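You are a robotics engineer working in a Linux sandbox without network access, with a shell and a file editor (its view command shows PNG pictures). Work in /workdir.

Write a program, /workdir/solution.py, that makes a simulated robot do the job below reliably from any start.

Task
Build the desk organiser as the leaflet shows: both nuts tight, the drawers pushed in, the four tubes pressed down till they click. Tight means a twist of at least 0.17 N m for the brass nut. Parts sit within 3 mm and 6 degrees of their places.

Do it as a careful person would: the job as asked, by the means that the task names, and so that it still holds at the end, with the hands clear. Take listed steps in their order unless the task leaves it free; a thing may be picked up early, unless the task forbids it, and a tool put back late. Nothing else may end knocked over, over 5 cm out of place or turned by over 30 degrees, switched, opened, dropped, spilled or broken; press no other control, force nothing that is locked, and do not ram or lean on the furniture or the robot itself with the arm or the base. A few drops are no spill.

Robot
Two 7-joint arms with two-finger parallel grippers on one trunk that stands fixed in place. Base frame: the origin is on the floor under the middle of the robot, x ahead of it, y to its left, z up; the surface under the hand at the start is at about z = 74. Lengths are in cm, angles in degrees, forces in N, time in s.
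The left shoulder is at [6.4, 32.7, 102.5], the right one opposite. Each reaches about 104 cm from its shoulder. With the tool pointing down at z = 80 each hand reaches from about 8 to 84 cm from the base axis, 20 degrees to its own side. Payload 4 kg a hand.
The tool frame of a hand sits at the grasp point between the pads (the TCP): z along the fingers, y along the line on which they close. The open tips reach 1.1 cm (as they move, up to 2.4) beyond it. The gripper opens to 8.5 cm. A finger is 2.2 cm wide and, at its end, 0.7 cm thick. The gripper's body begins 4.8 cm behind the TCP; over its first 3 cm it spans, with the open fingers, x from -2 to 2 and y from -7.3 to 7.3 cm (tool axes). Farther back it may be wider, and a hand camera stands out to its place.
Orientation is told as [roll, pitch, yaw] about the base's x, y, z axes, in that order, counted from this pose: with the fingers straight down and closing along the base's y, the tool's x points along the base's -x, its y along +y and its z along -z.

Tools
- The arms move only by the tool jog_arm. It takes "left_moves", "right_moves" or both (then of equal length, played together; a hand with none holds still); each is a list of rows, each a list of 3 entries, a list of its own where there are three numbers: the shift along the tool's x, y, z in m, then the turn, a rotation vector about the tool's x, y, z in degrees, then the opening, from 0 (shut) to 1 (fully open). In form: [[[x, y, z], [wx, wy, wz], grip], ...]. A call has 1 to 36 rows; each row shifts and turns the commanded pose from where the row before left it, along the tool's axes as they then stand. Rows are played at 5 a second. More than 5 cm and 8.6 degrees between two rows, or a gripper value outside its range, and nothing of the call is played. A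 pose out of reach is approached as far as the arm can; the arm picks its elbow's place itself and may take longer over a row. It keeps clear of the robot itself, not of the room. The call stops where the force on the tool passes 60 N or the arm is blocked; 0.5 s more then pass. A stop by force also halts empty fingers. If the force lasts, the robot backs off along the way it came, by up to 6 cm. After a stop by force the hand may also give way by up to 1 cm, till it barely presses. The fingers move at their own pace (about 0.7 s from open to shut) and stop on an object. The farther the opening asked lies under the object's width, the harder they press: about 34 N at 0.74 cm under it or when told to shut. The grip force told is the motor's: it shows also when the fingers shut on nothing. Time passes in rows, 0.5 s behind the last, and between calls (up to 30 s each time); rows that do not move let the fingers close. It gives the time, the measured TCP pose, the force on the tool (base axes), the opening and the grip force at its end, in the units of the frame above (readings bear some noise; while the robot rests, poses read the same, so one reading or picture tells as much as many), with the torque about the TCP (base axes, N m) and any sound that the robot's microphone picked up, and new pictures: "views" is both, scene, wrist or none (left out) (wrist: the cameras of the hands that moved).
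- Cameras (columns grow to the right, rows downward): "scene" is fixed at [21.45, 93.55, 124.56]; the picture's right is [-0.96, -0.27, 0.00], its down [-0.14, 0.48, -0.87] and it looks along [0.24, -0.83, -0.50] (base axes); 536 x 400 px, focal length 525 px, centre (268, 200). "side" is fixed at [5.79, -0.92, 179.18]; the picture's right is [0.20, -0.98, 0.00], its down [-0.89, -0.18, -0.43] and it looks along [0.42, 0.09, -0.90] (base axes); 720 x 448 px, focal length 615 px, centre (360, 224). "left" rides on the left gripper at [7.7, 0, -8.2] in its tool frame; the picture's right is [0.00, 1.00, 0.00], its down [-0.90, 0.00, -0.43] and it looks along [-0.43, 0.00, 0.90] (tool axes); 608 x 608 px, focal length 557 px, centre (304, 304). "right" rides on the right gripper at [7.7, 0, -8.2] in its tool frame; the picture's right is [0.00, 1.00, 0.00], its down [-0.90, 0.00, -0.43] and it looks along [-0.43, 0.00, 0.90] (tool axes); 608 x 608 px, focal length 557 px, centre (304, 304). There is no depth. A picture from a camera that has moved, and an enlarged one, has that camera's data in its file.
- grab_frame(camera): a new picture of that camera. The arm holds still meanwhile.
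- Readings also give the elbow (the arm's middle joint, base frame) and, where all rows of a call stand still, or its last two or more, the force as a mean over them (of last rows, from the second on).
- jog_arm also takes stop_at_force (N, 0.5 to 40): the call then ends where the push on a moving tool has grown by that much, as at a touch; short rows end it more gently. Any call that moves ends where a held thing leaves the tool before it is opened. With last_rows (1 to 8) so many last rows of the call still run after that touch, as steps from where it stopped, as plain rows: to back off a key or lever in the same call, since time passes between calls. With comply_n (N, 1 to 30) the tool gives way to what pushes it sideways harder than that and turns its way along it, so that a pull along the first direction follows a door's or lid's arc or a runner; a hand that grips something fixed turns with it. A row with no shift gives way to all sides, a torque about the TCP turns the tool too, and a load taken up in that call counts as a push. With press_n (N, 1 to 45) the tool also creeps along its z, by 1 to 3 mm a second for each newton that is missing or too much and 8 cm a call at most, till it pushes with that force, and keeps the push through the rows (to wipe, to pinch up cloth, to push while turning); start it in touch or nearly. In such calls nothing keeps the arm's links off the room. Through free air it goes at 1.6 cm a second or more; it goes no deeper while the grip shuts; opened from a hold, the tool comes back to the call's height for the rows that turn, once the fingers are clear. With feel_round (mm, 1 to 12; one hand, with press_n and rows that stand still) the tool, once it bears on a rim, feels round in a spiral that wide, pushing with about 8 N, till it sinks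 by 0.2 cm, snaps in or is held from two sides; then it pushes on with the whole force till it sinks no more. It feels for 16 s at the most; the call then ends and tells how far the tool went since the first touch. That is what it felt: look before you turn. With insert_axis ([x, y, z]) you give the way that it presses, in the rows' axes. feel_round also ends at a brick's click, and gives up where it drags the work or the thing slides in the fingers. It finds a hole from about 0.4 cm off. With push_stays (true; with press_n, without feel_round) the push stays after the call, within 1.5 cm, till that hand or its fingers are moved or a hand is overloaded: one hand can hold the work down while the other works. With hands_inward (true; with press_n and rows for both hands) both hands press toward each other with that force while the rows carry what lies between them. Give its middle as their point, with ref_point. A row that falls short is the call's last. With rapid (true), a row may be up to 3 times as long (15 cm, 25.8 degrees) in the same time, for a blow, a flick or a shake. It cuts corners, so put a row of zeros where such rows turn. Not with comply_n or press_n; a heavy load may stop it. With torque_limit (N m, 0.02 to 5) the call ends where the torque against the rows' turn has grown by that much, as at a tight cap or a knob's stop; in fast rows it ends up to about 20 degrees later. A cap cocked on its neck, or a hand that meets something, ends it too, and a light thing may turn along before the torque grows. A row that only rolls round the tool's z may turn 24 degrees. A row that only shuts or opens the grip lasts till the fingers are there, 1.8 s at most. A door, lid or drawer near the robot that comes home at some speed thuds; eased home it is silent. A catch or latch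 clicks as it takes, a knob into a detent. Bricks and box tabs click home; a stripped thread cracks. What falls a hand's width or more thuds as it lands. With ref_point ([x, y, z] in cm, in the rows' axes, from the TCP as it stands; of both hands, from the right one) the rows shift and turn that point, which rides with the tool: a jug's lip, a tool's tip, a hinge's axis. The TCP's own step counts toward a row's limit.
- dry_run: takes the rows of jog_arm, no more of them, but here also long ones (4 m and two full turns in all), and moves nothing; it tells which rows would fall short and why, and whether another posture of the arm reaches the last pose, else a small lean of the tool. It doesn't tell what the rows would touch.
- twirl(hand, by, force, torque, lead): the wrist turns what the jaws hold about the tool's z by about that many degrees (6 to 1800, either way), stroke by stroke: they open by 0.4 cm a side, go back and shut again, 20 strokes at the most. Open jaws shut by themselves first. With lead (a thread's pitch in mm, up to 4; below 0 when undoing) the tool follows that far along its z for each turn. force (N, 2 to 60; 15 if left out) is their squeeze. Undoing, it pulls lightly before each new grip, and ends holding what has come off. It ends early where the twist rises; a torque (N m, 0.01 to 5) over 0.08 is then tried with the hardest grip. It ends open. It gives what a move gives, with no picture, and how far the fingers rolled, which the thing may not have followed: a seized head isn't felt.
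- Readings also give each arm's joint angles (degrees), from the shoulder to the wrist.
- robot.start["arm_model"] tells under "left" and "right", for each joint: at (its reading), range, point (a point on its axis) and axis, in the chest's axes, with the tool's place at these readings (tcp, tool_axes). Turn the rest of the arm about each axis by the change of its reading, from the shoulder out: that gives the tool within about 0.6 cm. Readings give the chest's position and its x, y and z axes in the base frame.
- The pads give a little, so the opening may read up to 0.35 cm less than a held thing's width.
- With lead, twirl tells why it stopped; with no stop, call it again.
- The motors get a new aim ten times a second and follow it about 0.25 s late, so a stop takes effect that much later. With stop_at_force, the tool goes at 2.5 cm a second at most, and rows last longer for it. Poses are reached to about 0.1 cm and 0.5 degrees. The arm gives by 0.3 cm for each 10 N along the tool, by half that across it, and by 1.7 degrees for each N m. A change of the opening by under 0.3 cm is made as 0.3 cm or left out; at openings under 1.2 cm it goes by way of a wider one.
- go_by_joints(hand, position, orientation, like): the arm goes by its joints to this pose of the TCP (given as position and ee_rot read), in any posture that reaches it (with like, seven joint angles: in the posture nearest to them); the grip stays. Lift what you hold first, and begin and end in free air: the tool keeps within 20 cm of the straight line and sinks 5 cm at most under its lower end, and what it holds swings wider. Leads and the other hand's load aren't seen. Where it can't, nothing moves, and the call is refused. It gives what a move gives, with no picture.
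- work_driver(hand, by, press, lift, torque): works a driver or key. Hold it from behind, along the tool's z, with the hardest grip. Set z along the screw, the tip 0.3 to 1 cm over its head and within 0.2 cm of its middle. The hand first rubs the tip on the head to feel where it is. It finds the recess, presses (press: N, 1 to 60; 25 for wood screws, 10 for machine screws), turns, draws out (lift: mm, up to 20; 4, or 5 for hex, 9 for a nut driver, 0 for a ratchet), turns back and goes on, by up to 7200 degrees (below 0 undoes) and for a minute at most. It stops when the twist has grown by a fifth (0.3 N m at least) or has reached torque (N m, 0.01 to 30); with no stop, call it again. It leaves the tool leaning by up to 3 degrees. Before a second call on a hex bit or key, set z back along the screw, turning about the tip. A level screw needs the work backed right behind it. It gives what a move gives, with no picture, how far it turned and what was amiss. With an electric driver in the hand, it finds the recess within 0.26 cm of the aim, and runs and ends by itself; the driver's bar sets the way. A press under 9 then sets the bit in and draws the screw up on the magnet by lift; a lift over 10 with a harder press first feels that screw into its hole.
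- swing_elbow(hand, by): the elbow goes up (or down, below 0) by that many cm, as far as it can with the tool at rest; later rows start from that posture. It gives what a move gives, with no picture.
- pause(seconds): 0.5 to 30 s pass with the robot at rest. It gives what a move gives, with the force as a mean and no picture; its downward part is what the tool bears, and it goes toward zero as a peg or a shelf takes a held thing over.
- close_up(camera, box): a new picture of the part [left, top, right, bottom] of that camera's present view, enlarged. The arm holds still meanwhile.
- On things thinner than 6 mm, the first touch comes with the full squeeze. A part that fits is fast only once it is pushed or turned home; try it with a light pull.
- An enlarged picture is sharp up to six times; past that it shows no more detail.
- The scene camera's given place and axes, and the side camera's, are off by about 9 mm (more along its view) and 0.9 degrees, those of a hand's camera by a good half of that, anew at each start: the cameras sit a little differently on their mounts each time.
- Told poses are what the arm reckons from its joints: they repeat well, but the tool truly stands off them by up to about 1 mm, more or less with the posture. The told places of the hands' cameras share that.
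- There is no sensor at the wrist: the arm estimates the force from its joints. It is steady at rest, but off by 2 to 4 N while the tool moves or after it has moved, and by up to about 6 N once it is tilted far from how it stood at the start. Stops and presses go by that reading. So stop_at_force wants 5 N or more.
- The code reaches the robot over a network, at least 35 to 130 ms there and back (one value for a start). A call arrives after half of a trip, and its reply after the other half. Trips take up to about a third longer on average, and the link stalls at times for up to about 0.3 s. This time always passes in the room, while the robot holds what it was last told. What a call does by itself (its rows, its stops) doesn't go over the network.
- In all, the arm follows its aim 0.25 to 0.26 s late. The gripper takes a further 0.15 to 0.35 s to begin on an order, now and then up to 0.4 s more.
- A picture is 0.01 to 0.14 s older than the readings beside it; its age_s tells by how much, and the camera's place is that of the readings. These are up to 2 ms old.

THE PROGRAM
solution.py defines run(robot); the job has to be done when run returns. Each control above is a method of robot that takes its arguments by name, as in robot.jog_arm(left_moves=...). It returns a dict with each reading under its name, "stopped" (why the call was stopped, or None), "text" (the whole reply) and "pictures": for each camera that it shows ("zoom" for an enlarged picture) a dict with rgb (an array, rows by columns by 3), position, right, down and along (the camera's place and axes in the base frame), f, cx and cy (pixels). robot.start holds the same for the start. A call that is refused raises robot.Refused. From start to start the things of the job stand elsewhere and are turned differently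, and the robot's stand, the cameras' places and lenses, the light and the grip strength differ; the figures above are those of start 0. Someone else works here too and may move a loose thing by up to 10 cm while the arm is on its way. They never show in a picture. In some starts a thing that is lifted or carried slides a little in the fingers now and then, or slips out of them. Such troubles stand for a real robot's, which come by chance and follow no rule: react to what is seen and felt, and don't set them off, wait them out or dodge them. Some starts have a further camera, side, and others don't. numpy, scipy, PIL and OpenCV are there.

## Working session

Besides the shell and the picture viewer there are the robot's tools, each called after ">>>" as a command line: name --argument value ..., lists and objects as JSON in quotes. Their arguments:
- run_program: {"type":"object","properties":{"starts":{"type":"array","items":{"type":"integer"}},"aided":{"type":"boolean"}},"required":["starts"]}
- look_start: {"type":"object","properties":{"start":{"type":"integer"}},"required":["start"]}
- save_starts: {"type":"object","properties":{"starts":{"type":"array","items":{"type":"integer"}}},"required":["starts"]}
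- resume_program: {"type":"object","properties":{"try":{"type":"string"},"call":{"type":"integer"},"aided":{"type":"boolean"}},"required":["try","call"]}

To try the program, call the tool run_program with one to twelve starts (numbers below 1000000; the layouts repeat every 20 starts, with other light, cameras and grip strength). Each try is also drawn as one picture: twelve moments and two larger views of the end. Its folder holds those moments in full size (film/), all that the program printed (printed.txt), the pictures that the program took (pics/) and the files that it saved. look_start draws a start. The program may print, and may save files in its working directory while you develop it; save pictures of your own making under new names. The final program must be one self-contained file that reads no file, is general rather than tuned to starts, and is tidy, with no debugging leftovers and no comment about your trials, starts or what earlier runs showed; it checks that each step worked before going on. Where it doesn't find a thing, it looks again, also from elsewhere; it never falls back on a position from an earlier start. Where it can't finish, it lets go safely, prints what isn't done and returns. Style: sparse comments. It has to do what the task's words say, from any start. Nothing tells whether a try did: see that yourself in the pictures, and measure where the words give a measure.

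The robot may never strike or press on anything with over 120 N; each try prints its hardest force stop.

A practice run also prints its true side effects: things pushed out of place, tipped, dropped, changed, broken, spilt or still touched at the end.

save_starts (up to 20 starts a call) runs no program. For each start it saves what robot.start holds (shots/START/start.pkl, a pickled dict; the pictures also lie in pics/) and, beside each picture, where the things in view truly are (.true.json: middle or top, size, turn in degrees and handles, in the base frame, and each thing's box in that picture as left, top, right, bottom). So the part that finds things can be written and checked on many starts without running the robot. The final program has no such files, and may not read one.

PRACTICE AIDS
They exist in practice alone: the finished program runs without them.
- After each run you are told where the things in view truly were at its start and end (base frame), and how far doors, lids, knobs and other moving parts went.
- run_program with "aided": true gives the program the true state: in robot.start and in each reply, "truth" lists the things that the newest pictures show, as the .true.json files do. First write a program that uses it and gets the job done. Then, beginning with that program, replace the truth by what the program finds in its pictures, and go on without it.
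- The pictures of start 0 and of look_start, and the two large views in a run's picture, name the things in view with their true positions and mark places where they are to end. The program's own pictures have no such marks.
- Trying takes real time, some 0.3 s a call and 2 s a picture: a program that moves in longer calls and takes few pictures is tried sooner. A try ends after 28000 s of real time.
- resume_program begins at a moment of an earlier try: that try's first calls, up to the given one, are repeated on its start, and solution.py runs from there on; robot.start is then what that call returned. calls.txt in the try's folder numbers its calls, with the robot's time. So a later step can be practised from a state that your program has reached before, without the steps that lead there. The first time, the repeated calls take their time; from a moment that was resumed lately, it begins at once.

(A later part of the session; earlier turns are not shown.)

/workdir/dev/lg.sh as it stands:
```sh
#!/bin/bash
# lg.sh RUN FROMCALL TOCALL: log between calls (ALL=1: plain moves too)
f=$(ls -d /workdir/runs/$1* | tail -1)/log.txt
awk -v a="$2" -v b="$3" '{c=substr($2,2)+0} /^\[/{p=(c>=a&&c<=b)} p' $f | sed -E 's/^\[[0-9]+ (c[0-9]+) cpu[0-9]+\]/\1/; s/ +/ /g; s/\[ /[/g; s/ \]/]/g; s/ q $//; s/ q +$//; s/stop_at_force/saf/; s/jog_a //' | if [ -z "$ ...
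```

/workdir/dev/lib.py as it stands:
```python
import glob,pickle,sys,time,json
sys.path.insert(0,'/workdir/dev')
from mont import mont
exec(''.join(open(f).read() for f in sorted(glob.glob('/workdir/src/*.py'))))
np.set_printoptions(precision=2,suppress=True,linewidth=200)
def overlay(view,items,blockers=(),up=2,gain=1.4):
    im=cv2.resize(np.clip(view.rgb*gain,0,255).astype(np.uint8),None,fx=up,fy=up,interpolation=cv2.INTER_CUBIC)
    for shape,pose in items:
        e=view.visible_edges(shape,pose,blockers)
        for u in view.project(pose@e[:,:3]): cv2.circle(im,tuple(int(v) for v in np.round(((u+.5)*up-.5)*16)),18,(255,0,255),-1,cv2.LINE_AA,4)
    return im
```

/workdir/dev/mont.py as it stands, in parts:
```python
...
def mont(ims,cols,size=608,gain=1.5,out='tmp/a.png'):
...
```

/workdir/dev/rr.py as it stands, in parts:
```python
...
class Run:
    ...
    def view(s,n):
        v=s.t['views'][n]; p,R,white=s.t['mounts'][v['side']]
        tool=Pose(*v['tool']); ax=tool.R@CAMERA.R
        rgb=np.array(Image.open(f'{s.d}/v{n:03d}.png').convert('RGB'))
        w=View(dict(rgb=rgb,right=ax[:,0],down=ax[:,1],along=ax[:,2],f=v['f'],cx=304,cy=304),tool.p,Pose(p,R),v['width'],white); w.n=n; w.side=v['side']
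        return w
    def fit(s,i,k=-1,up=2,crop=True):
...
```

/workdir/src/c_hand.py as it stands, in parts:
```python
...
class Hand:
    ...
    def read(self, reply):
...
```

```bash
cd /workdir && cat src/d_parts.py
```

```text
ALONG_X = np.array([Y, Z, X]).T
ALONG_Y = np.array([X, Z, -Y]).T


def oblong(x0, x1, y0, y1):
    return np.array([[x0, y0], [x1, y0], [x1, y1], [x0, y1]], float)


def circle(radius, x=0.0, y=0.0, n=32):
    a = np.arange(n) * 2 * np.pi / n
    return np.c_[x + radius * np.cos(a), y + radius * np.sin(a)]


def rounded(x0, x1, y0, y1, r):
    arcs = circle(r, n=24)[np.arange(25) % 24]
    centres = [(x1 - r, y1 - r), (x0 + r, y1 - r), (x0 + r, y0 + r), (x1 - r, y0 + r)]
    return np.vstack([arcs[6 * i:6 * i + 7] + c for i, c in enumerate(centres)])


def mirrored(half):
    return np.array(half + [(-x, y) for x, y in half[::-1]], float)


def walk(outline, spacing):
    """Points along a closed outline, with the direction and the number of the side at each."""
    sides = np.roll(outline, -1, 0) - outline
    lengths = np.linalg.norm(sides, axis=1)
    n = max(int(lengths.sum() / spacing), 12)
    s = (np.arange(n) + 0.5) * lengths.sum() / n
    i = np.searchsorted(np.cumsum(lengths), s)
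    return outline[i] + unit(sides[i]) * (s - np.cumsum(lengths)[i] + lengths[i])[:, None], unit(sides[i]), i


def lifted(points, z):
    return np.c_[points, np.full(len(points), z)]


class Prism:
    """A convex outline drawn out from low to high along the third of the axes."""

    def __init__(self, outline, low, high, paint="wood", axes=np.eye(3), sharp=True):
        self.outline = cv2.convexHull(np.float32(outline))[:, 0].astype(float)
        self.low, self.high, self.paint, self.axes, self.sharp = low, high, paint, axes, sharp
        sides = unit(np.roll(self.outline, -1, 0) - self.outline)
        self.flanks = lifted(np.c_[sides[:, 1], -sides[:, 0]], 0)
        self.normals = np.vstack([self.flanks, Z, -Z]) @ axes.T
        self.offsets = np.r_[(self.flanks[:, :2] * self.outline).sum(1), high, -low]
        self.corners = np.vstack([lifted(self.outline, low), lifted(self.outline, high)]) @ axes.T

    def distance(self, points):
        return (points @ self.normals.T - self.offsets).max(1)

    def hides(self, eye, points, margin):
        rate = (points - eye) @ self.normals.T
        room = self.offsets + margin - self.normals @ eye
        t = room / np.where(abs(rate) < 1e-9, 1e-9, rate)
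        enter, leave = np.where(rate < 0, t, 0).max(1), np.where(rate >= 0, t, 1).min(1)
        return enter < leave

    def edges(self, spacing):
        """Rows of point, direction, the normals of both faces, and kind (1: an outline, 2: a hole's rim, 3: a crease)."""
        points, along, i = walk(self.outline, spacing)
        rows = [np.c_[lifted(points, z), lifted(along, 0), self.flanks[i], np.tile(n, (len(i), 1)), 0 * i]
                for z, n in ((self.low, -Z), (self.high, Z))]
        count = max(1, int((self.high - self.low) / spacing))
        for corner, a, b in zip(self.outline, self.flanks, np.roll(self.flanks, 1, 0)):
            rows.append([np.r_[corner, z, Z, a, b, a @ b > 0.88]
                         for z in self.low + (np.arange(count) + 0.5) / count * (self.high - self.low)])
        rows = np.vstack(rows)
        return np.c_[(rows[:, :12].reshape(-1, 3) @ self.axes.T).reshape(-1, 12), rows[:, 12]]

    def skin(self, spacing):
        """Rows of point and normal on the faces."""
        def ticks(a, b):
            n = max(1, round((b - a) / spacing))
            return a + (np.arange(n) + 0.5) / n * (b - a)

        points, _, i = walk(self.outline, spacing)
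        rows = [np.c_[lifted(points, z), self.flanks[i]] for z in ticks(self.low, self.high)]
        grid = np.array(list(itertools.product(*map(ticks, self.outline.min(0), self.outline.max(0)))))
        grid = grid[(grid @ self.flanks[:, :2].T - self.offsets[:-2]).max(1) < -0.05]
        rows += [np.c_[lifted(grid, z), np.tile(n, (len(grid), 1))] for z, n in ((self.low, -Z), (self.high, Z))]
        return (np.vstack(rows).reshape(-1, 3) @ self.axes.T).reshape(-1, 6)


def box(x0, x1, y0, y1, z0, z1, paint="wood", sharp=True):
    return Prism(oblong(x0, x1, y0, y1), z0, z1, paint, sharp=sharp)


def plate(outline, paint="wood"):
    return Prism(outline, -0.3, 0.3, paint, ALONG_Y)


class Shape:
    """Prisms with holes (outline, height, facing), sampled for edges and colours."""

    def __init__(self, prisms, holes=(), spacing=0.25, grain=0.6, creases=False):
        self.prisms, self.members = prisms, [(self, Pose())]
        self.corners = np.vstack([p.corners for p in prisms])
        self.low, self.high = self.corners.min(0), self.corners.max(0)
        self.middle = (self.low + self.high) / 2
        self.radius = np.linalg.norm(self.corners - self.middle, axis=1).max()
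        edges, skin, self.paints = [np.zeros((0, 13))], [], []
        for prism in prisms:
            others = [p for p in prisms if p is not prism]
            if prism.sharp:
                e = prism.edges(spacing)
                across = 0.03 * (e[:, 6:9] - e[:, 9:12]) * (1 - e[:, 12:])
                edges.append(e[(clearance(others, e[:, :3] + across) > -0.005)
                               & (clearance(others, e[:, :3] - across) > -0.005)])
                for flank, end in ((e[:, 6:9], e[:, 9:12]), (e[:, 9:12], e[:, 6:9])) if creases else ():
                    inner = ((clearance(others, e[:, :3] + 0.03 * (flank + end)) < 0) & (e[:, 12] == 0)
                             & (clearance(others, e[:, :3] + 0.03 * (flank - end)) > 0))
                    edges.append(np.c_[e[:, :6], flank, -end, 0 * e[:, 12] + 3][inner])
            s = prism.skin(grain)
            s = s[clearance(others, s[:, :3] + 0.03 * s[:, 3:]) > 0]
            for outline, _, _ in holes:
                if prism.paint == "wood":
                    s = s[Prism(outline, -99, 99).distance(s[:, :3]) > 0.15]
            skin.append(s)
            self.paints += [prism.paint] * len(s)
        for outline, z, facing in holes:
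            points, along, i = walk(outline, spacing / 1.5)
            inward = lifted(np.c_[-along[:, 1], along[:, 0]], 0)
            edges.append(np.c_[lifted(points, z), lifted(along, 0), inward, np.tile(facing * Z, (len(i), 1)), 0 * i + 2])
        self.edges, self.skin, self.paints = np.vstack(edges), np.vstack(skin), np.array(self.paints)
        self.hull = np.vstack([self.skin[:, :3], self.corners] + [p.edges(grain)[:, :3] for p in prisms if len(p.outline) < 9])

    def distance(self, points, horizon):
        near = points[((points > self.low - horizon) & (points < self.high + horizon)).all(1)]
        return float(clearance(self.prisms, near).min(initial=horizon))


class Assembly:
    """Several (shape, pose) that move as one; only those shown are sampled, but all hide what is behind them."""

    def __init__(self, shown, others):
        def placed(rows, pose, n):
            turned = (rows[:, 3:n].reshape(-1, 3) @ pose.R.T).reshape(len(rows), -1)
            return np.c_[pose @ rows[:, :3], turned, rows[:, n:]]

        self.edges = np.vstack([placed(s.edges, pose, 12) for s, pose in shown])
        self.skin = np.vstack([placed(s.skin, pose, 6) for s, pose in shown])
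        self.paints = np.concatenate([s.paints for s, _ in shown])
        self.members, self.middle, self.radius = shown + others, shown[0][0].middle, shown[0][0].radius


def room_between(a, pose_a, b, pose_b, horizon=1.5):
    """About how far apart two shapes are, up to the horizon."""
    d = pose_a.inv @ pose_b
    if norm(d @ b.middle - np.clip(d @ b.middle, a.low, a.high)) > b.radius + horizon:
        return horizon
    return min(a.distance(d @ b.hull, horizon), b.distance(d.inv @ a.hull, horizon))


def clearance(prisms, points):
    return np.min([p.distance(points) for p in prisms], axis=0) if prisms else np.full(len(points), 99.0)


def slot(x, y, length):
    return oblong(x - length / 2 - 0.02, x + length / 2 + 0.02, y - 0.32, y + 0.32)


def tab(x, length, root, way):
    shank, tip = sorted((root, root + 0.66 * way)), sorted((root + 0.66 * way, root + 0.8 * way))
    return [box(x - length / 2, x + length / 2, -0.3, 0.3, *shank),
            box(x - length / 2 + 0.14, x + length / 2 - 0.14, -0.16, 0.16, *tip)]


def tube(length, paint):
    return Shape([Prism(circle(1.5), 0, length, paint), Prism(circle(1.0), -0.66, 0, paint),
                  Prism(circle(0.86), -0.8, -0.66, paint)], [(circle(1.32), length, 1)])


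# Frames: x to the back, y to the left, z up from the face that the part rests on when built in.
BOARD_TOP, FLOOR_TOP, WALL_HEIGHT, DECK_THICKNESS, ROD_TOP = 1.3, 1.3, 4.2, 0.9, 7.3
DECK_TOP = FLOOR_TOP + WALL_HEIGHT + DECK_THICKNESS
WALL_SLOTS = [slot(x, y, 2.0) for x in (-2.8, 2.8) for y in (-10, 0, 10)]
KNOB = vec(-5.79, 0, 2.18)
RODS = [(2.0, 11.9), (2.0, -11.9)]
TUBE_HOLES = {"green": (-2.7, 3.0), "yellow": (-2.7, 7.7), "blue": (2.7, 3.0), "pink": (2.7, 7.7)}
TUBE_LENGTHS = {"green": 6.0, "yellow": 6.0, "blue": 9.0, "pink": 9.0}
SHAPES = {
    "floor": Shape([Prism(rounded(-7.2, 5.5, -13.5, 13.5, 0.6), 0.15, FLOOR_TOP),
                    box(4.05, 4.85, 0.8, 9.2, FLOOR_TOP, 2.5), box(4.05, 4.85, -9.2, -0.8, FLOOR_TOP, 2.5)]
                   + [Prism(circle(0.25, *rod, n=8), FLOOR_TOP, ROD_TOP, "steel", sharp=False) for rod in RODS],
                   [(s, FLOOR_TOP, 1) for s in WALL_SLOTS], spacing=0.4, grain=1.2),
    "deck": Shape([Prism(rounded(-5.5, 5.5, -13.5, 13.5, 0.6), 0, DECK_THICKNESS),
                   plate(mirrored([(1.58, 0.9), (2.95, 5.9), (2.95, 6.15), (2.42, 7.45), (2.15, 7.78), (1.75, 7.9)]))],
                  [(s, DECK_THICKNESS, 1) for s in WALL_SLOTS + [slot(0, -2.8, 2.4), slot(0, -5.6, 2.4), slot(0, -8.2, 5.0)]
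                   + [circle(1.025, *h) for h in TUBE_HOLES.values()] + [circle(0.32, *r) for r in RODS]],
                  spacing=0.4, grain=1.2),
    "wall": Shape([box(-5, 5, -0.3, 0.3, 0, WALL_HEIGHT)]
                  + [p for x in (-2.8, 2.8) for p in tab(x, 2.0, 0, -1) + tab(x, 2.0, WALL_HEIGHT, 1)], spacing=0.2),
    "cheek": Shape([plate(mirrored([(2.2, 0), (2.0, 2.68)]))] + tab(0, 2.4, 0, -1)
                   + [plate(vec((2.0, 2.68), (1.7, 4.4), (0.9, 4.4), (0.45, 3.6), (0.45, 2.68)) * (s, 1)) for s in (1, -1)],
                   spacing=0.12, grain=0.45),
    "divider": Shape([plate(mirrored([(4.8, 0), (4.8, 5.5), (4.73, 6.02), (4.45, 6.6), (3.98, 7.08), (3.4, 7.4), (2.8, 7.5)]),
                            "teal")] + tab(0, 5.0, 0, -1), spacing=0.2),
    "reel": Shape([Prism(circle(2.4, n=48), -0.95, 0.95, "tape", ALONG_Y), Prism(circle(1.44), -0.96, 0.96, "red", ALONG_Y),
                   Prism(circle(0.4, n=16), -1.95, 1.95, "red", ALONG_Y)], spacing=0.2, grain=0.45),
    "nut": Shape([Prism(circle(1.24), 0.5, 1.31, "brass"), Prism(circle(1.16), 1.31, 1.4, "brass"),
                  Prism(circle(0.9), 0.38, 0.5, "brass", sharp=False), Prism(circle(0.63, n=24), 0, 0.38, "brass")],
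                 [(circle(0.27), 1.4, 1), (circle(0.37), 0, -1)], spacing=0.15, grain=0.35),
    "drawer": Shape([box(-4.47, 4.47, -4.53, 4.53, 0.03, 0.42), box(-4.47, -4.08, -4.53, 4.53, 0.42, 3.9),
                     box(4.08, 4.47, -4.53, 4.53, 0.42, 3.9), box(-4.08, 4.08, -4.53, -4.14, 0.42, 3.9),
                     box(-4.08, 4.08, 4.14, 4.53, 0.42, 3.9), box(-4.51, -4.47, -4.53, 4.53, 0.03, 3.9, "teal"),
                     Prism(circle(0.69, 0, KNOB[2], 24), KNOB[0], -4.51, "brass", ALONG_X)], grain=0.7, creases=True),
    "board": Shape([box(-15, 15, -11.65, 11.65, 0, BOARD_TOP, "board")], spacing=0.7, grain=1.8),
    "leaflet": Shape([Prism(vec((0, 0), (16, 0), (16, 40), (10, 40)), -35, 20.5, axes=ALONG_Y, sharp=False)], grain=5),
    **{colour: tube(length, colour) for colour, length in TUBE_LENGTHS.items()},
}


def tip_reach(opening):
    return float(np.interp(opening, (0, 2, 4, 6, 8.5), (2.4, 2.36, 2.2, 1.85, 1.1)))


@functools.lru_cache(maxsize=None)
def _gripper(opening):
    h, tip = opening / 2, tip_reach(opening)
    knuckle = (6.4 + 0.6 * min(opening / 4, 1), -7.4 - opening / 8.5)
    prisms = [box(-2, 2, -2.4, 2.4, -7, -4.7, sharp=False), Prism(circle(4.3, n=12), -14.5, -7, sharp=False),
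              Prism(circle(4.8, n=12), -36, -14.5, sharp=False), box(-5.8, -3, -2, 2, -14, -7.2, sharp=False),
              Prism(vec((3, -10.5), (6.2, -7.2), (9.8, -8.9), (8.3, -12.2), (3, -13.5)), -2.3, 2.3, axes=ALONG_Y, sharp=False)]
    for side in (1, -1):
        for half_width, outline in (
                (1.1, [(h, tip), (h + 0.7, tip), (h + 0.7, tip - 3.75), (h, tip - 3.75)]),
                (0.75, [(h + 0.7, tip - 0.6), (h + 1.15, tip - 0.6), (h + 1.35, tip - 1.2), (h + 1.35, tip - 3.75),
                        (h + 0.7, tip - 3.75)]),
                (1.45, [(h + 0.1, tip - 3.75), (h + 1.35, tip - 3.75), (h + 2.85, tip - 4.3), knuckle, (knuckle[0], -9.5),
                        (2.4, -9.5), (min(h, 2.4), -6)]),
                (2.0, [(h + 0.1, tip - 4.2), (h + 1.4, tip - 4.2), (2.4, -9), (0.6, -9)])):
            prisms.append(Prism(np.array(outline) * (side, 1), -half_width, half_width, axes=ALONG_X, sharp=False))
    shape = Shape(prisms, grain=0.5)
    cells = np.where(shape.hull[:, 2:] > -3, 0.35, np.where(shape.hull[:, 2:] > -14, 1.0, 2.2))
    shape.hull = shape.hull[np.unique(np.c_[np.round(shape.hull / cells), cells], axis=0, return_index=True)[1]]
    return shape


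def gripper(opening):
    return _gripper(round(float(opening) * 5) / 5)
```

```bash
cd /workdir && W=220 ALL=1 dev/lg.sh 019_start111 397 504 | head -150; ls runs/019_start111 | grep -v '^v[0-9]'; tail -30 runs/019_start111/printed.txt
```

```text
c397 look 74 left [33.56 -3.43 93.35] y179.3 t176.1
c397 FIT 121 base organiser [74] [44.95 1.13 73.95] y-0.6 t0.0 q0.91 s0.92 c0.97 n508 d[-0.13 -0.27 -0.03 -0.03 0.04 0.14]
c397 FIT 122 fit drawer [74] [44.4 -3.81 75.25] y-0.6 t0.0 q0.76 s0.86 c0.83 n94 d[0. 0.06 0. -0. -0. -0.03]
c397 off right drawer [0. 0.06 0.] [-0. -0. -0.03]
c397 === JOB green tube
c398 l 14 [40.87 25.98 107.8] [-0.3 -3.8 -0.8] F [-1.2 1.2 0.6] w 0.0 35.0 q [-45 11 -67 96 12 77 157] 
c399 go_by l 0 [39.96 26.02 108.] [0. 0. -1.] F [-1.2 1.4 0.2] w 0.0 34.6 q [-40 49 -113 94 46 105 112] 
c401 l 8 [29.96 45.94 106.01] [0.1 0.1 -0.5] F [-0.3 1. 2.] w 0.0 34.7
c403 r 13 [49.14 -36.01 94.5] [-0.2 15. -10.] F [-0.6 -3.5 0.8] w 8.53 0.0 q [-37 49 -65 81 -145 -90 -38] 
c404 look 75 right [49.14 -36.01 94.5] y170.0 t165.2
c406 r 11 [49.15 -36.13 94.61] [0.1 14.9 49.9] F [2.1 0.1 -1.2] w 8.53 0.1 q [-34 52 -76 87 -128 -96 5] 
c407 look 76 right [49.15 -36.13 94.61] y-130.1 t165.1
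c407 FIT 123 find green [75, 76] [49.25 -35.34 79.38] y-0.0 t177.8 q0.53 s0.69 c0.71 n223 
c407 PRINT green tube: no way to hold the green tube was found
c407 === JOB yellow tube
c409 r 11 [43.01 -42.59 94.56] [0.1 14.8 -9.8] F [-1. -0.8 -1.1] w 8.53 0.1 q [-52 45 -69 92 -145 -87 -33] 
c410 look 77 right [43.01 -42.59 94.56] y170.2 t165.3
c412 r 11 [43.03 -42.63 94.51] [0.2 15.1 50.2] F [0. 0.2 -0.3] w 8.53 0.0 q [-49 49 -81 99 -128 -92 8] 
c413 look 78 right [43.03 -42.63 94.51] y-129.8 t165.0
c413 FIT 124 find yellow [77, 78] [45.92 -41.89 75.43] y-57.6 t92.0 q0.74 s0.75 c0.91 n240 
c413 PICK yellow right tool [44.6 -42.19 76.77] yaw 13 tilt 2 pt [0. 0. 1.3] w 2.95 cost 0.02
c414 r 1 [43.04 -42.64 94.52] [0.2 15.1 50.2] F [0. 0.2 -0.4] w 4.52 0.1
c416 r 10 [44.36 -42.2 83.28] [-0.1 -1.8 12.7] F [0.1 -2. -0.1] w 4.52 0.0 q [-58 52 -72 114 -120 -60 -30] 
c417 look 79 right [44.36 -42.2 83.28] y-167.3 t178.0
c417 FIT 125 refit yellow [79] [45.9 -41.96 75.46] y173.4 t90.0 q0.75 s0.77 c0.92 n169 d[0.03 -0.06 0.03 -0. 2.01 0.01]
c417 FIT 126 find yellow [79] [45.97 -41.95 75.4] y26.1 t91.4 q0.82 s0.84 c0.94 n152 
c418 r 2 [44.64 -42.23 79.89] [0.1 -0.1 12.6] F [-0.8 0.5 1.7] w 4.52 0.1
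c419 look 80 right [44.64 -42.23 79.89] y-167.3 t179.8
c419 FIT 127 refit yellow [79, 80] [45.9 -41.96 75.47] y-167.2 t90.0 q0.76 s0.77 c0.90 n334 d[0. -0. -0. 0.1 -0.02 -0.01]
c419 FIT 128 find yellow [80] [45.95 -41.96 75.45] y-33.2 t91.5 q0.76 s0.78 c0.95 n165 
c420 r 1 [44.62 -42.21 79.42] [0.1 -0.1 12.7] F [0.1 -3. 0.3] w 4.52 0.1
c421 ! r 6 {'saf': 8} [44.63 -42.25 76.86] [0.1 -0.1 12.6] F [1. -1.1 -0.4] w 4.52 0.1
c422 r 1 [44.62 -42.28 76.85] [0.1 -0.2 13.] F [-0.4 -0.2 -0.4] w 2.99 42.5
c423 r 3 [44.67 -42.26 78.42] [0. -0.2 13.] F [-0.7 -2.2 -1.9] w 2.99 42.8
c423 PASS right tool [40.33 -0.06 91.44] yaw -72 tilt 33 pt [0. 0. 1.3] w 2.95 cost 0.00 -> left tool [39.59 3.8 92.97] yaw -52 tilt 33 pt [0. 0. 4.2] w 2.95 cost 0.00
c425 r 18 [40.21 -0.08 91.48] [9.4 31.8 -72.6] F [-0.7 -1.7 -0.1] w 2.99 42.2 q [-15 38 -59 114 -170 -25 -116] 
c426 look 81 right [40.21 -0.08 91.48] y107.4 t147.2
c426 FIT 129 held yellow [81] [40.55 -0.38 89.63] y-90.3 t58.8 q0.78 s0.80 c0.90 n144 d[-0. 0.01 0.01 -0.09 -0.78 0.01]
c426 in tool [-0. 0.01 1.4] [-0. -0.41 0.15] [0.8, 0.81, 0.6, 0.6, 0.51]
c427 l 1 [29.98 45.93 106.01] [0.1 0.1 -0.5] F [-1.6 -0.9 1.3] w 4.01 0.1
c429 l 12 [39.57 9.52 101.77] [-19.7 -27.3 -52.1] F [-1. 1.5 1.5] w 4.01 0.1 q [-37 65 -114 110 52 68 156] 
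c430 l 1 [39.57 9.54 101.76] [-19.7 -27.3 -52.2] F [-0.8 1.7 1.5] w 4.01 0.0
c431 look 82 left [39.57 9.54 101.76] y128.0 t146.6
c432 l 2 [39.56 6.82 97.54] [-19.9 -27.6 -52.2] F [-0.3 -0.5 0.2] w 4.01 0.0
c433 look 83 left [39.56 6.82 97.54] y127.9 t146.3
c434 l 1 [39.46 5.45 95.48] [-20. -27.4 -52.2] F [-1.3 -0.2 -0.7] w 4.01 0.0
c435 look 84 left [39.46 5.45 95.48] y127.9 t146.3
c435 FIT 130 fit yellow [82, 83, 84] [40.39 -0.03 89.83] y-36.9 t58.3 q0.32 s0.50 c0.59 n173 d[-0.04 -0.04 0.43 0.62 0.03 -0.]
c435 PRINT yellow tube: the yellow is not seen in the other hand
c436 ! pause l 0 {'seconds': 0.5} [39.49 5.46 95.49] [-20. -27.5 -52.1] F [-1.4 -0.1 -0.6] w 4.01 0.1 q [-31 67 -104 115 61 59 150] 
c437 ! pause r 0 {'seconds': 0.5} [40.22 -0.11 91.49] [9.5 31.7 -72.6] F [-1.6 -3.2 -0.7] w 2.96 42.9 q [-15 38 -59 114 -170 -25 -116] 
c438 l 3 [39.51 9.11 100.98] [-20. -27.6 -52.1] F [-3.8 0.8 -0.4] w 4.01 0.0
c439 r 1 [40.28 -0.12 94.48] [9.5 31.7 -72.6] F [0. -1.9 -2.6] w 2.96 42.5
c439 SETDOWN right tool [44.63 -42.25 76.85] yaw 13 tilt 0 pt [0. 0. 1.3] w 2.95 cost 0.01
c440 l 6 [40.03 19.39 107.97] [-20.1 -27.6 -52.1] F [-0.2 -1.5 -0.1] w 4.01 0.0
c441 go_by l 0 [40.01 25.99 107.99] [0.1 0.1 -57.3] F [-0.4 0. 1.7] w 4.01 0.1 q [-15 7 -30 94 4 80 -138] 
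c443 l 8 [29.84 46.01 105.94] [-0.1 -0.2 -56.9] F [-0.1 1.1 1.1] w 4.01 0.1
c445 r 20 [44.84 -42.15 79.81] [0.1 0.2 13.2] F [0.4 -2.6 -0.3] w 2.96 42.5 q [-57 66 -79 113 -109 -71 -37] 
c446 look 85 right [44.84 -42.15 79.81] y-166.8 t179.9
c446 FIT 131 held yellow [85] [46.07 -41.87 78.44] y-105.1 t90.0 q0.58 s0.72 c0.75 n144 d[0.02 -0.01 0.03 0.08 0.19 0.07]
c446 in tool [0.03 -0. 1.38] [-0. -0.15 0.09] [0.73, 0.72, 0.63, 0.68, 0.58]
c447 ! r 10 {'saf': 7} [44.84 -42.16 76.85] [0. -0.1 13.2] F [0.6 -0.8 4.6] w 2.96 42.3 q [-56 68 -76 114 -105 -69 -40] 
c448 r 1 [44.84 -42.22 76.75] [0. -0.1 13.1] F [0.8 -4.8 -0.6] w 4.56 0.0
c449 r 3 [44.83 -42.25 83.33] [0. -0.2 13.1] F [-0.7 -0.8 -1.7] w 4.56 0.0
c450 r 1 [44.83 -42.24 83.31] [0.1 -0.2 13.1] F [-0.1 -1. -2.5] w 8.53 0.1
c452 r 7 [43.56 -42.41 94.53] [0.2 15. -9.7] F [-2. -0.4 -1.7] w 8.53 0.1
c453 look 86 right [43.56 -42.41 94.53] y170.3 t165.2
c455 r 11 [43.56 -42.57 94.49] [0.2 14.8 49.9] F [0.7 -1.9 -1.2] w 8.53 0.1 q [-49 56 -89 98 -123 -100 3] 
c456 look 87 right [43.56 -42.57 94.49] y-130.1 t165.2
c456 FIT 132 find yellow [86, 87] [46.15 -41.88 75.55] y94.3 t91.7 q0.82 s0.87 c0.86 n241 
c456 PICK yellow right tool [44.84 -42.19 76.9] yaw 13 tilt 2 pt [0. 0. 1.3] w 2.95 cost 0.02
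c457 r 1 [43.56 -42.56 94.49] [0.1 14.8 49.8] F [0.6 -2. -1.2] w 4.52 0.1
c459 r 10 [44.68 -42.16 83.36] [-0.1 -1.8 13.2] F [-1.2 -2.3 -1.3] w 4.52 0.0 q [-59 61 -82 113 -113 -71 -35] 
c460 look 88 right [44.68 -42.16 83.36] y-166.7 t178.1
c460 FIT 133 refit yellow [88] [46.17 -41.88 75.43] y-166.9 t91.3 q0.85 s0.88 c0.91 n146 d[-0.13 -0. -0.02 -0.02 0.41 0.]
c461 r 2 [44.84 -42.19 79.68] [-0.2 -1.3 13.3] F [0.8 -0.1 -0.5] w 4.52 0.1
c462 look 89 right [44.84 -42.19 79.68] y-166.7 t178.6
c462 FIT 134 refit yellow [88, 89] [46.11 -41.9 75.46] y-165.9 t90.0 q0.75 s0.76 c0.89 n335 d[0.03 -0. 0.07 -0.12 1.32 -0.]
c462 FIT 135 find yellow [89] [46.09 -41.9 75.46] y-69.1 t90.6 q0.79 s0.81 c0.94 n170 
c463 r 1 [44.81 -42.17 79.45] [0. 0.1 13.1] F [1.1 -0.1 0.2] w 4.52 0.1
c464 ! r 6 {'saf': 8} [44.84 -42.14 76.86] [0. 0. 13.2] F [-0.1 -1.8 -2.7] w 4.52 0.1
c465 r 1 [44.84 -42.14 76.89] [0.1 0.1 13.2] F [0. -1.4 1.3] w 2.99 43.1
c466 r 3 [44.88 -42.17 78.3] [0.1 -0.1 13.2] F [-0.4 -0.3 -3.6] w 2.99 42.7
c466 PASS right tool [40.33 -0.06 91.44] yaw -72 tilt 33 pt [0. 0. 1.3] w 2.95 cost 0.00 -> left tool [39.59 3.8 92.97] yaw -52 tilt 33 pt [0. 0. 4.2] w 2.95 cost 0.00
c468 r 18 [40.3 -0.02 91.47] [9.4 31.9 -72.5] F [-0.9 -1.7 1.4] w 2.99 42.7 q [-17 42 -65 113 -158 -27 -128] 
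c469 look 90 right [40.3 -0.02 91.47] y107.5 t147.1
c469 FIT 136 held yellow [90] [40.64 -0.29 89.6] y-90.1 t58.9 q0.78 s0.82 c0.88 n145 d[0.01 0.01 -0.01 0.28 -0.68 0.07]
c469 in tool [0. 0.01 1.44] [0. -0.62 -0.24] [0.82, 0.82, 0.66, 0.81, 0.54]
c470 l 9 [40.07 25.9 107.95] [-0.2 -0.1 -56.9] F [-4.5 1.5 -0.7] w 4.01 0.1 q [-14 7 -28 94 3 80 -138] 
c471 go_by l 0 [39.99 19.36 108.02] [-19.6 -27.6 -52.1] F [-0.8 -0.2 1.1] w 4.01 0.1 q [-58 53 -112 102 -151 -72 4] 
c473 l 6 [39.53 9.7 101.68] [-19.9 -27.7 -51.5] F [-2.5 -0.5 0.9] w 4.01 0.0
c474 l 1 [39.52 9.71 101.67] [-20. -27.7 -52.1] F [-2.5 -0.9 1.1] w 4.01 0.1
c475 look 91 left [39.52 9.71 101.67] y128.1 t146.1
c476 l 2 [39.55 6.98 97.5] [-20. -27.7 -52.1] F [-1.7 0. 1.7] w 4.01 0.1
c477 look 92 left [39.55 6.98 97.5] y128.1 t146.1
c478 l 1 [39.53 5.57 95.4] [-20. -27.7 -52.1] F [-1.5 -0.5 0.8] w 4.01 0.1
c479 look 93 left [39.53 5.57 95.4] y128.1 t146.2
c479 FIT 137 fit yellow [91, 92, 93] [40.56 -0.33 89.59] y-36.6 t58.7 q0.60 s0.90 c0.62 n173 d[-0.03 -0.09 -0.02 0.03 0.04 0.]
c480 l 1 [39.46 5.22 95.16] [-19.6 -27.3 -51.7] F [-1.5 -0.5 -0.2] w 4.01 0.0
c481 ! l 6 {'saf': 8} [39.47 3.83 92.96] [-19.6 -27.3 -51.7] F [-3.6 0. 2.3] w 4.01 0.1
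c482 l 1 [39.49 3.85 92.94] [-19.8 -27.6 -51.7] F [-3.9 0. 1.5] w 2.99 43.1
c483 r 1 [40.34 -0.07 91.45] [9.3 31.9 -72.5] F [-1.3 -2.7 -1.] w 4.56 0.0
c484 r 4 [40.33 -5.23 99.4] [9.5 31.9 -72.5] F [-1.5 -1.7 -0.4] w 4.56 0.0
c484 PLACE left tool [42.99 8.85 85.77] yaw -1 tilt 28 pt [0. 0. 4.2] w 2.95 cost 0.93
c486 r 13 [30.1 -46.03 106.06] [-0.1 -0.2 -75.1] F [-0.7 -0.4 -0.7] w 4.56 0.0 q [-94 43 -118 107 -143 -95 -103] 
c488 l 15 [43.06 8.84 88.63] [0.1 27.8 -0.4] F [-2.8 1.1 0.4] w 2.99 43.0 q [1 57 -53 74 -157 -88 -51] 
c489 look 94 left [43.06 8.84 88.63] y179.6 t152.3
c489 FIT 138 held yellow [94] [42.38 8.84 83.13] y-0.4 t0.6 q0.68 s0.84 c0.76 n93 d[-0.01 -0.02 -0.07 -0.23 -0.42 0.04]
c489 in tool [0.07 0.01 1.43] [0.17 -0.29 0.07] [0.91, 0.83, 0.84, 0.75, 0.72]
c489 FIT 139 base organiser [94] [45. 1.1 74.01] y-0.7 t0.1 q0.97 s0.99 c0.94 n191 d[0.05 -0.02 0.05 0.05 0.01 -0.07]
c489 goal [43.13 8.81 85.84]
c490 l 2 [43.14 8.78 87.87] [0.1 28.4 -0.5] F [-2.5 0. 1.4] w 2.99 43.1
c491 r 1 [30.11 -46.01 106.06] [-0.1 -0.2 -75.1] F [-1.5 0.1 -0.5] w 8.53 0.0
c493 r 21 [36.06 -4.49 96.76] [0.1 -29.9 64.3] F [0.4 -3.9 -1.] w 8.53 0.1 q [-26 55 -107 124 -107 -60 -44] 
c494 look 95 right [36.06 -4.49 96.76] y-115.6 t150.1
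c494 FIT 140 base organiser [95] [44.93 1.25 73.99] y-0.6 t0.0 q0.91 s0.92 c0.97 n617 d[-0.07 0.14 -0.02 0.01 -0.02 0.04]
c494 FIT 141 held yellow [95] [42.42 8.79 82.44] y-0.5 t0.3 q0.87 s0.92 c0.88 n119 d[0.02 0.01 -0.01 0.05 0.19 -0.]
c494 in tool [0.03 0.01 1.42] [0.12 -0.1 0.05] [0.92, 0.93, 0.55, 0.61, 0.61]
c495 l 3 [43.16 8.79 87.04] [0.1 28.1 -0.5] F [-2.3 0.8 1.4] w 2.99 43.2
c496 l 3 [43.16 8.83 87.01] [0.1 28.2 -0.5] F [-2. 0.8 0.7] w 2.99 43.2
c497 l 3 [43.07 8.77 87.04] [0.2 28.1 -0.5] F [-3.1 1.8 -0.4] w 2.99 42.9
c498 ! l 8 {'saf': 14} [43.13 8.79 85.97] [0.2 28.3 -0.5] F [-4.6 1.1 10.5] w 2.99 43.4
c499 l 1 [43.12 8.8 85.98] [0.2 28.2 -0.5] F [-4.1 0.1 2.8] w 2.99 43.0
c500 ! l 10 {'saf': 30} [43.11 8.84 85.86] [0.2 28.5 -0.6] F [-7.5 4.1 29.4] w 2.99 43.2 q [1 59 -52 75 -156 -86 -50] ['heard: snap']
c501 l 1 [43.1 8.85 85.87] [0.2 28.3 -0.6] F [-3.6 -0.6 -0.4] w 2.99 42.4
c502 l 1 [43.11 8.82 85.99] [0.2 28.2 -0.6] F [-4.1 -0.2 1.1] w 3.94 0.1
c503 l 3 [46.2 8.7 91.75] [0.1 28.1 -0.7] F [-0.5 -0.5 0.] w 3.94 0.0
c504 look 96 left [46.2 8.7 91.75] y179.3 t152.0
c504 FIT 142 base organiser [96] [44.97 1.07 73.98] y-0.7 t0.0 q0.94 s0.95 c0.97 n316 d[-0.03 -0.03 -0.02 -0.02 0. -0.03]
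c504 FIT 143 fit yellow [96] [42.38 8.8 80.46] y-0.7 t0.0 q0.79 s0.99 c0.76 n87 d[0.02 0. 0.08 -0.02 -0. -0.]
c504 off yellow tube [0.02 0. 0.08] [-0.02 -0. -0.]
c504 === JOB blue tube
calls.txt
film
film.png
log.txt
pics
printed.txt
solution.py
state_116.pkl
state_138.pkl
state_206.pkl
state_295.pkl
state_346.pkl
state_397.pkl
state_407.pkl
state_504.pkl
state_512.pkl
state_518.pkl
state_524.pkl
state_530.pkl
state_536.pkl
state_54.pkl
state_542.pkl
state_548.pkl
state_79.pkl
state_98.pkl
trace.pkl
Not done: green tube, blue tube, pink tube, inner 
```

```bash
cd /workdir && W=200 dev/lg.sh 019_start111 505 582; grep -n "FIT" runs/019_start111/log.txt | head -24 | cut -c1-160; python - <<'E'
exec(open('dev/rr.py').read())
R=Run('019_start111')
mont([(f'v{n}',R.view(n).rgb) for n in (75,76)]+[R.fit(123,0),R.fit(130,-1,crop=False)],2,700)
E
```

```text
c512 FIT 144 find blue [97, 98] [49.22 -18.86 83.58] y-0.0 t169.5 q0.64 s0.65 c0.96 n181 
c512 PRINT blue tube: no way to hold the blue tube was found
c512 === JOB pink tube
c518 FIT 145 find pink [99, 100] [49.09 -30.02 83.76] y-0.0 t166.6 q0.60 s0.62 c0.95 n181 
c518 PRINT pink tube: no way to hold the pink tube was found
c518 === JOB green tube
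c524 FIT 146 find green [101, 102] [49.19 -35.34 79.9] y-0.0 t178.0 q0.53 s0.67 c0.72 n206 
c524 PRINT green tube: no way to hold the green tube was found
c524 === JOB blue tube
c530 FIT 147 find blue [103, 104] [49.17 -18.9 83.47] y0.0 t173.7 q0.68 s0.69 c0.96 n192 
c530 PRINT blue tube: no way to hold the blue tube was found
c530 === JOB pink tube
c536 FIT 148 find pink [105, 106] [49.25 -30.28 83.06] y0.0 t178.1 q0.51 s0.52 c0.94 n211 
c536 PRINT pink tube: no way to hold the pink tube was found
c536 === JOB green tube
c542 FIT 149 find green [107, 108] [49.11 -35.45 79.94] y0.0 t175.5 q0.54 s0.67 c0.75 n193 
c542 PRINT green tube: no way to hold the green tube was found
c542 === JOB blue tube
c548 FIT 150 find blue [109, 110] [48.96 -18.94 84.3] y-0.1 t170.4 q0.67 s0.69 c0.96 n182 
c548 PRINT blue tube: no way to hold the blue tube was found
c548 === JOB pink tube
c554 find pink nothing
c559 go_by l 0 [36.95 25.47 108.01] [0. 14.9 10.2] F [-2.2 -0.3 1.5] w 8.47 0.0 q [-37 23 -66 88 11 94 140] 
c565 find pink nothing
c572 find pink nothing
c580 FIT 151 find pink [117, 118] [49.44 -30.15 83.65] y0.0 t178.6 q0.61 s0.62 c0.93 n358 
c580 PRINT pink tube: no way to hold the pink tube was found
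c580 PRINT a part cannot be got at
c582 PRINT Not done: green tube, blue tube, pink tube, inner cheek, outer cheek, divider, reel
c582 END
8:[13 c9 cpu2]   FIT 0 find deck [0] [30.07  2.47 74.26] y2.9 t0.8 q0.98 s0.99 c0.98 n473 
9:[13 c9 cpu2]   FIT 1 find floor [0] [44.97  2.06 74.19] y1.3 t0.5 q0.96 s0.97 c0.98 n483 
44:[105 c54 cpu14]   FIT 2 find divider [5, 6, 11, 12] [45.92 22.53 75.19] y-6.5 t0.2 q0.95 s0.96 c0.98 n384 
45:[105 c54 cpu14]   FIT 3 find reel [5, 6, 11, 12] [33.62 25.96 76.73] y-7.4 t0.4 q0.80 s0.98 c0.74 n248 
46:[105 c54 cpu17]   FIT 4 find wall [5, 6, 11, 12] [47.69 38.03 75.07] y-6.5 t0.1 q0.90 s0.90 c0.92 n478 
47:[105 c54 cpu17]   FIT 5 find wall [5, 6, 11, 12] [46.68 29.02 75.13] y-6.4 t0.2 q0.86 s0.86 c0.92 n480 
48:[105 c54 cpu17]   FIT 6 find wall [5, 6, 11, 12] [47.21 33.52 75.1 ] y-6.4 t0.2 q0.85 s0.85 c0.94 n479 
49:[105 c54 cpu24]   FIT 7 find cheek [5, 6, 11, 12] [36.19 39.33 75.05] y-6.5 t0.0 q0.92 s0.93 c0.91 n360 
50:[105 c54 cpu24]   FIT 8 find cheek [5, 6, 11, 12] [ 38.04 -10.4   75.52] y85.9 t90.1 q0.52 s0.52 c0.94 n459 
51:[105 c54 cpu53]   FIT 9 find drawer [5, 6, 11, 12] [ 34.99 -21.33  77.76] y0.0 t179.6 q0.71 s0.75 c0.85 n484 
52:[105 c54 cpu53]   FIT 10 find drawer [5, 6, 11, 12] [ 31.93 -34.41  77.74] y-44.6 t179.8 q0.68 s0.68 c0.90 n403 
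53:[105 c54 cpu58]   FIT 11 find blue [5, 6, 11, 12] [ 49.24 -18.21  82.97] y-0.0 t179.4 q0.59 s0.63 c0.86 n355 
54:[105 c54 cpu59]   FIT 12 find pink [5, 6, 11, 12] [ 48.74 -30.34  82.96] y0.0 t179.7 q0.63 s0.68 c0.84 n359 
56:[105 c54 cpu63]   FIT 13 find green [5, 6, 11, 12] [ 49.25 -36.1   80.53] y0.0 t178.9 q0.56 s0.62 c0.83 n309 
57:[105 c54 cpu64]   FIT 14 find yellow [5, 6, 11, 12] [ 45.66 -42.03  75.46] y14.2 t90.4 q0.69 s0.75 c0.84 n287 
58:[105 c54 cpu65]   FIT 15 find nut [5, 6, 11, 12] [29.98 31.13 75.12] y0.0 t0.0 q0.88 s0.90 c0.92 n287 
59:[105 c54 cpu65]   FIT 16 find nut [5, 6, 11, 12] [30.78 35.49 75.13] y0.0 t0.1 q0.86 s0.87 c0.94 n277 
68:[155 c62 cpu66]   FIT 17 refit wall [13] [46.51 29.14 75.26] y-6.4 t0.0 q0.92 s0.95 c0.89 n214 d[-0.18  0.09  0.13  0.06  0.23 -0.04]
71:[156 c64 cpu66]   FIT 18 refit wall [13, 14] [46.5  29.14 75.26] y-6.4 t0.0 q0.94 s0.96 c0.88 n421 d[-0.    0.    0.   -0.03  0.    0.02]
79:[165 c71 cpu67]   FIT 19 held wall [15] [44.84 -6.87 78.46] y0.6 t0.4 q0.92 s0.95 c0.92 n122 d[ 0.02 -0.01  0.03 -0.07  0.13 -0.05]
81:[165 c71 cpu67]   FIT 20 base organiser [15] [44.77  1.31 73.97] y0.6 t0.0 q0.92 s0.95 c0.93 n133 d[ 0.04  0.2   0.02 -0.02  0.01  0.03]
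91:[175 c79 cpu67]   FIT 21 base organiser [16] [44.76  1.31 73.96] y0.6 t0.0 q0.91 s0.92 c0.96 n348 d[-0.01  0.   -0.01  0.03  0.   -0.01]
92:[175 c79 cpu67]   FIT 22 fit wall [16] [44.79 -8.7  75.33] y0.6 t0.3 q0.94 s0.96 c0.95 n204 d[-0.08 -0.01  0.07 -0.14  0.28 -0.02]
98:[179 c82 cpu67]   FIT 23 refit wall [17] [47.01 33.6  75.26] y-6.5 t0.0 q0.89 s0.91 c0.94 n180 d[-0.21  0.05  0.17  0.    0.25 -0.05]
```

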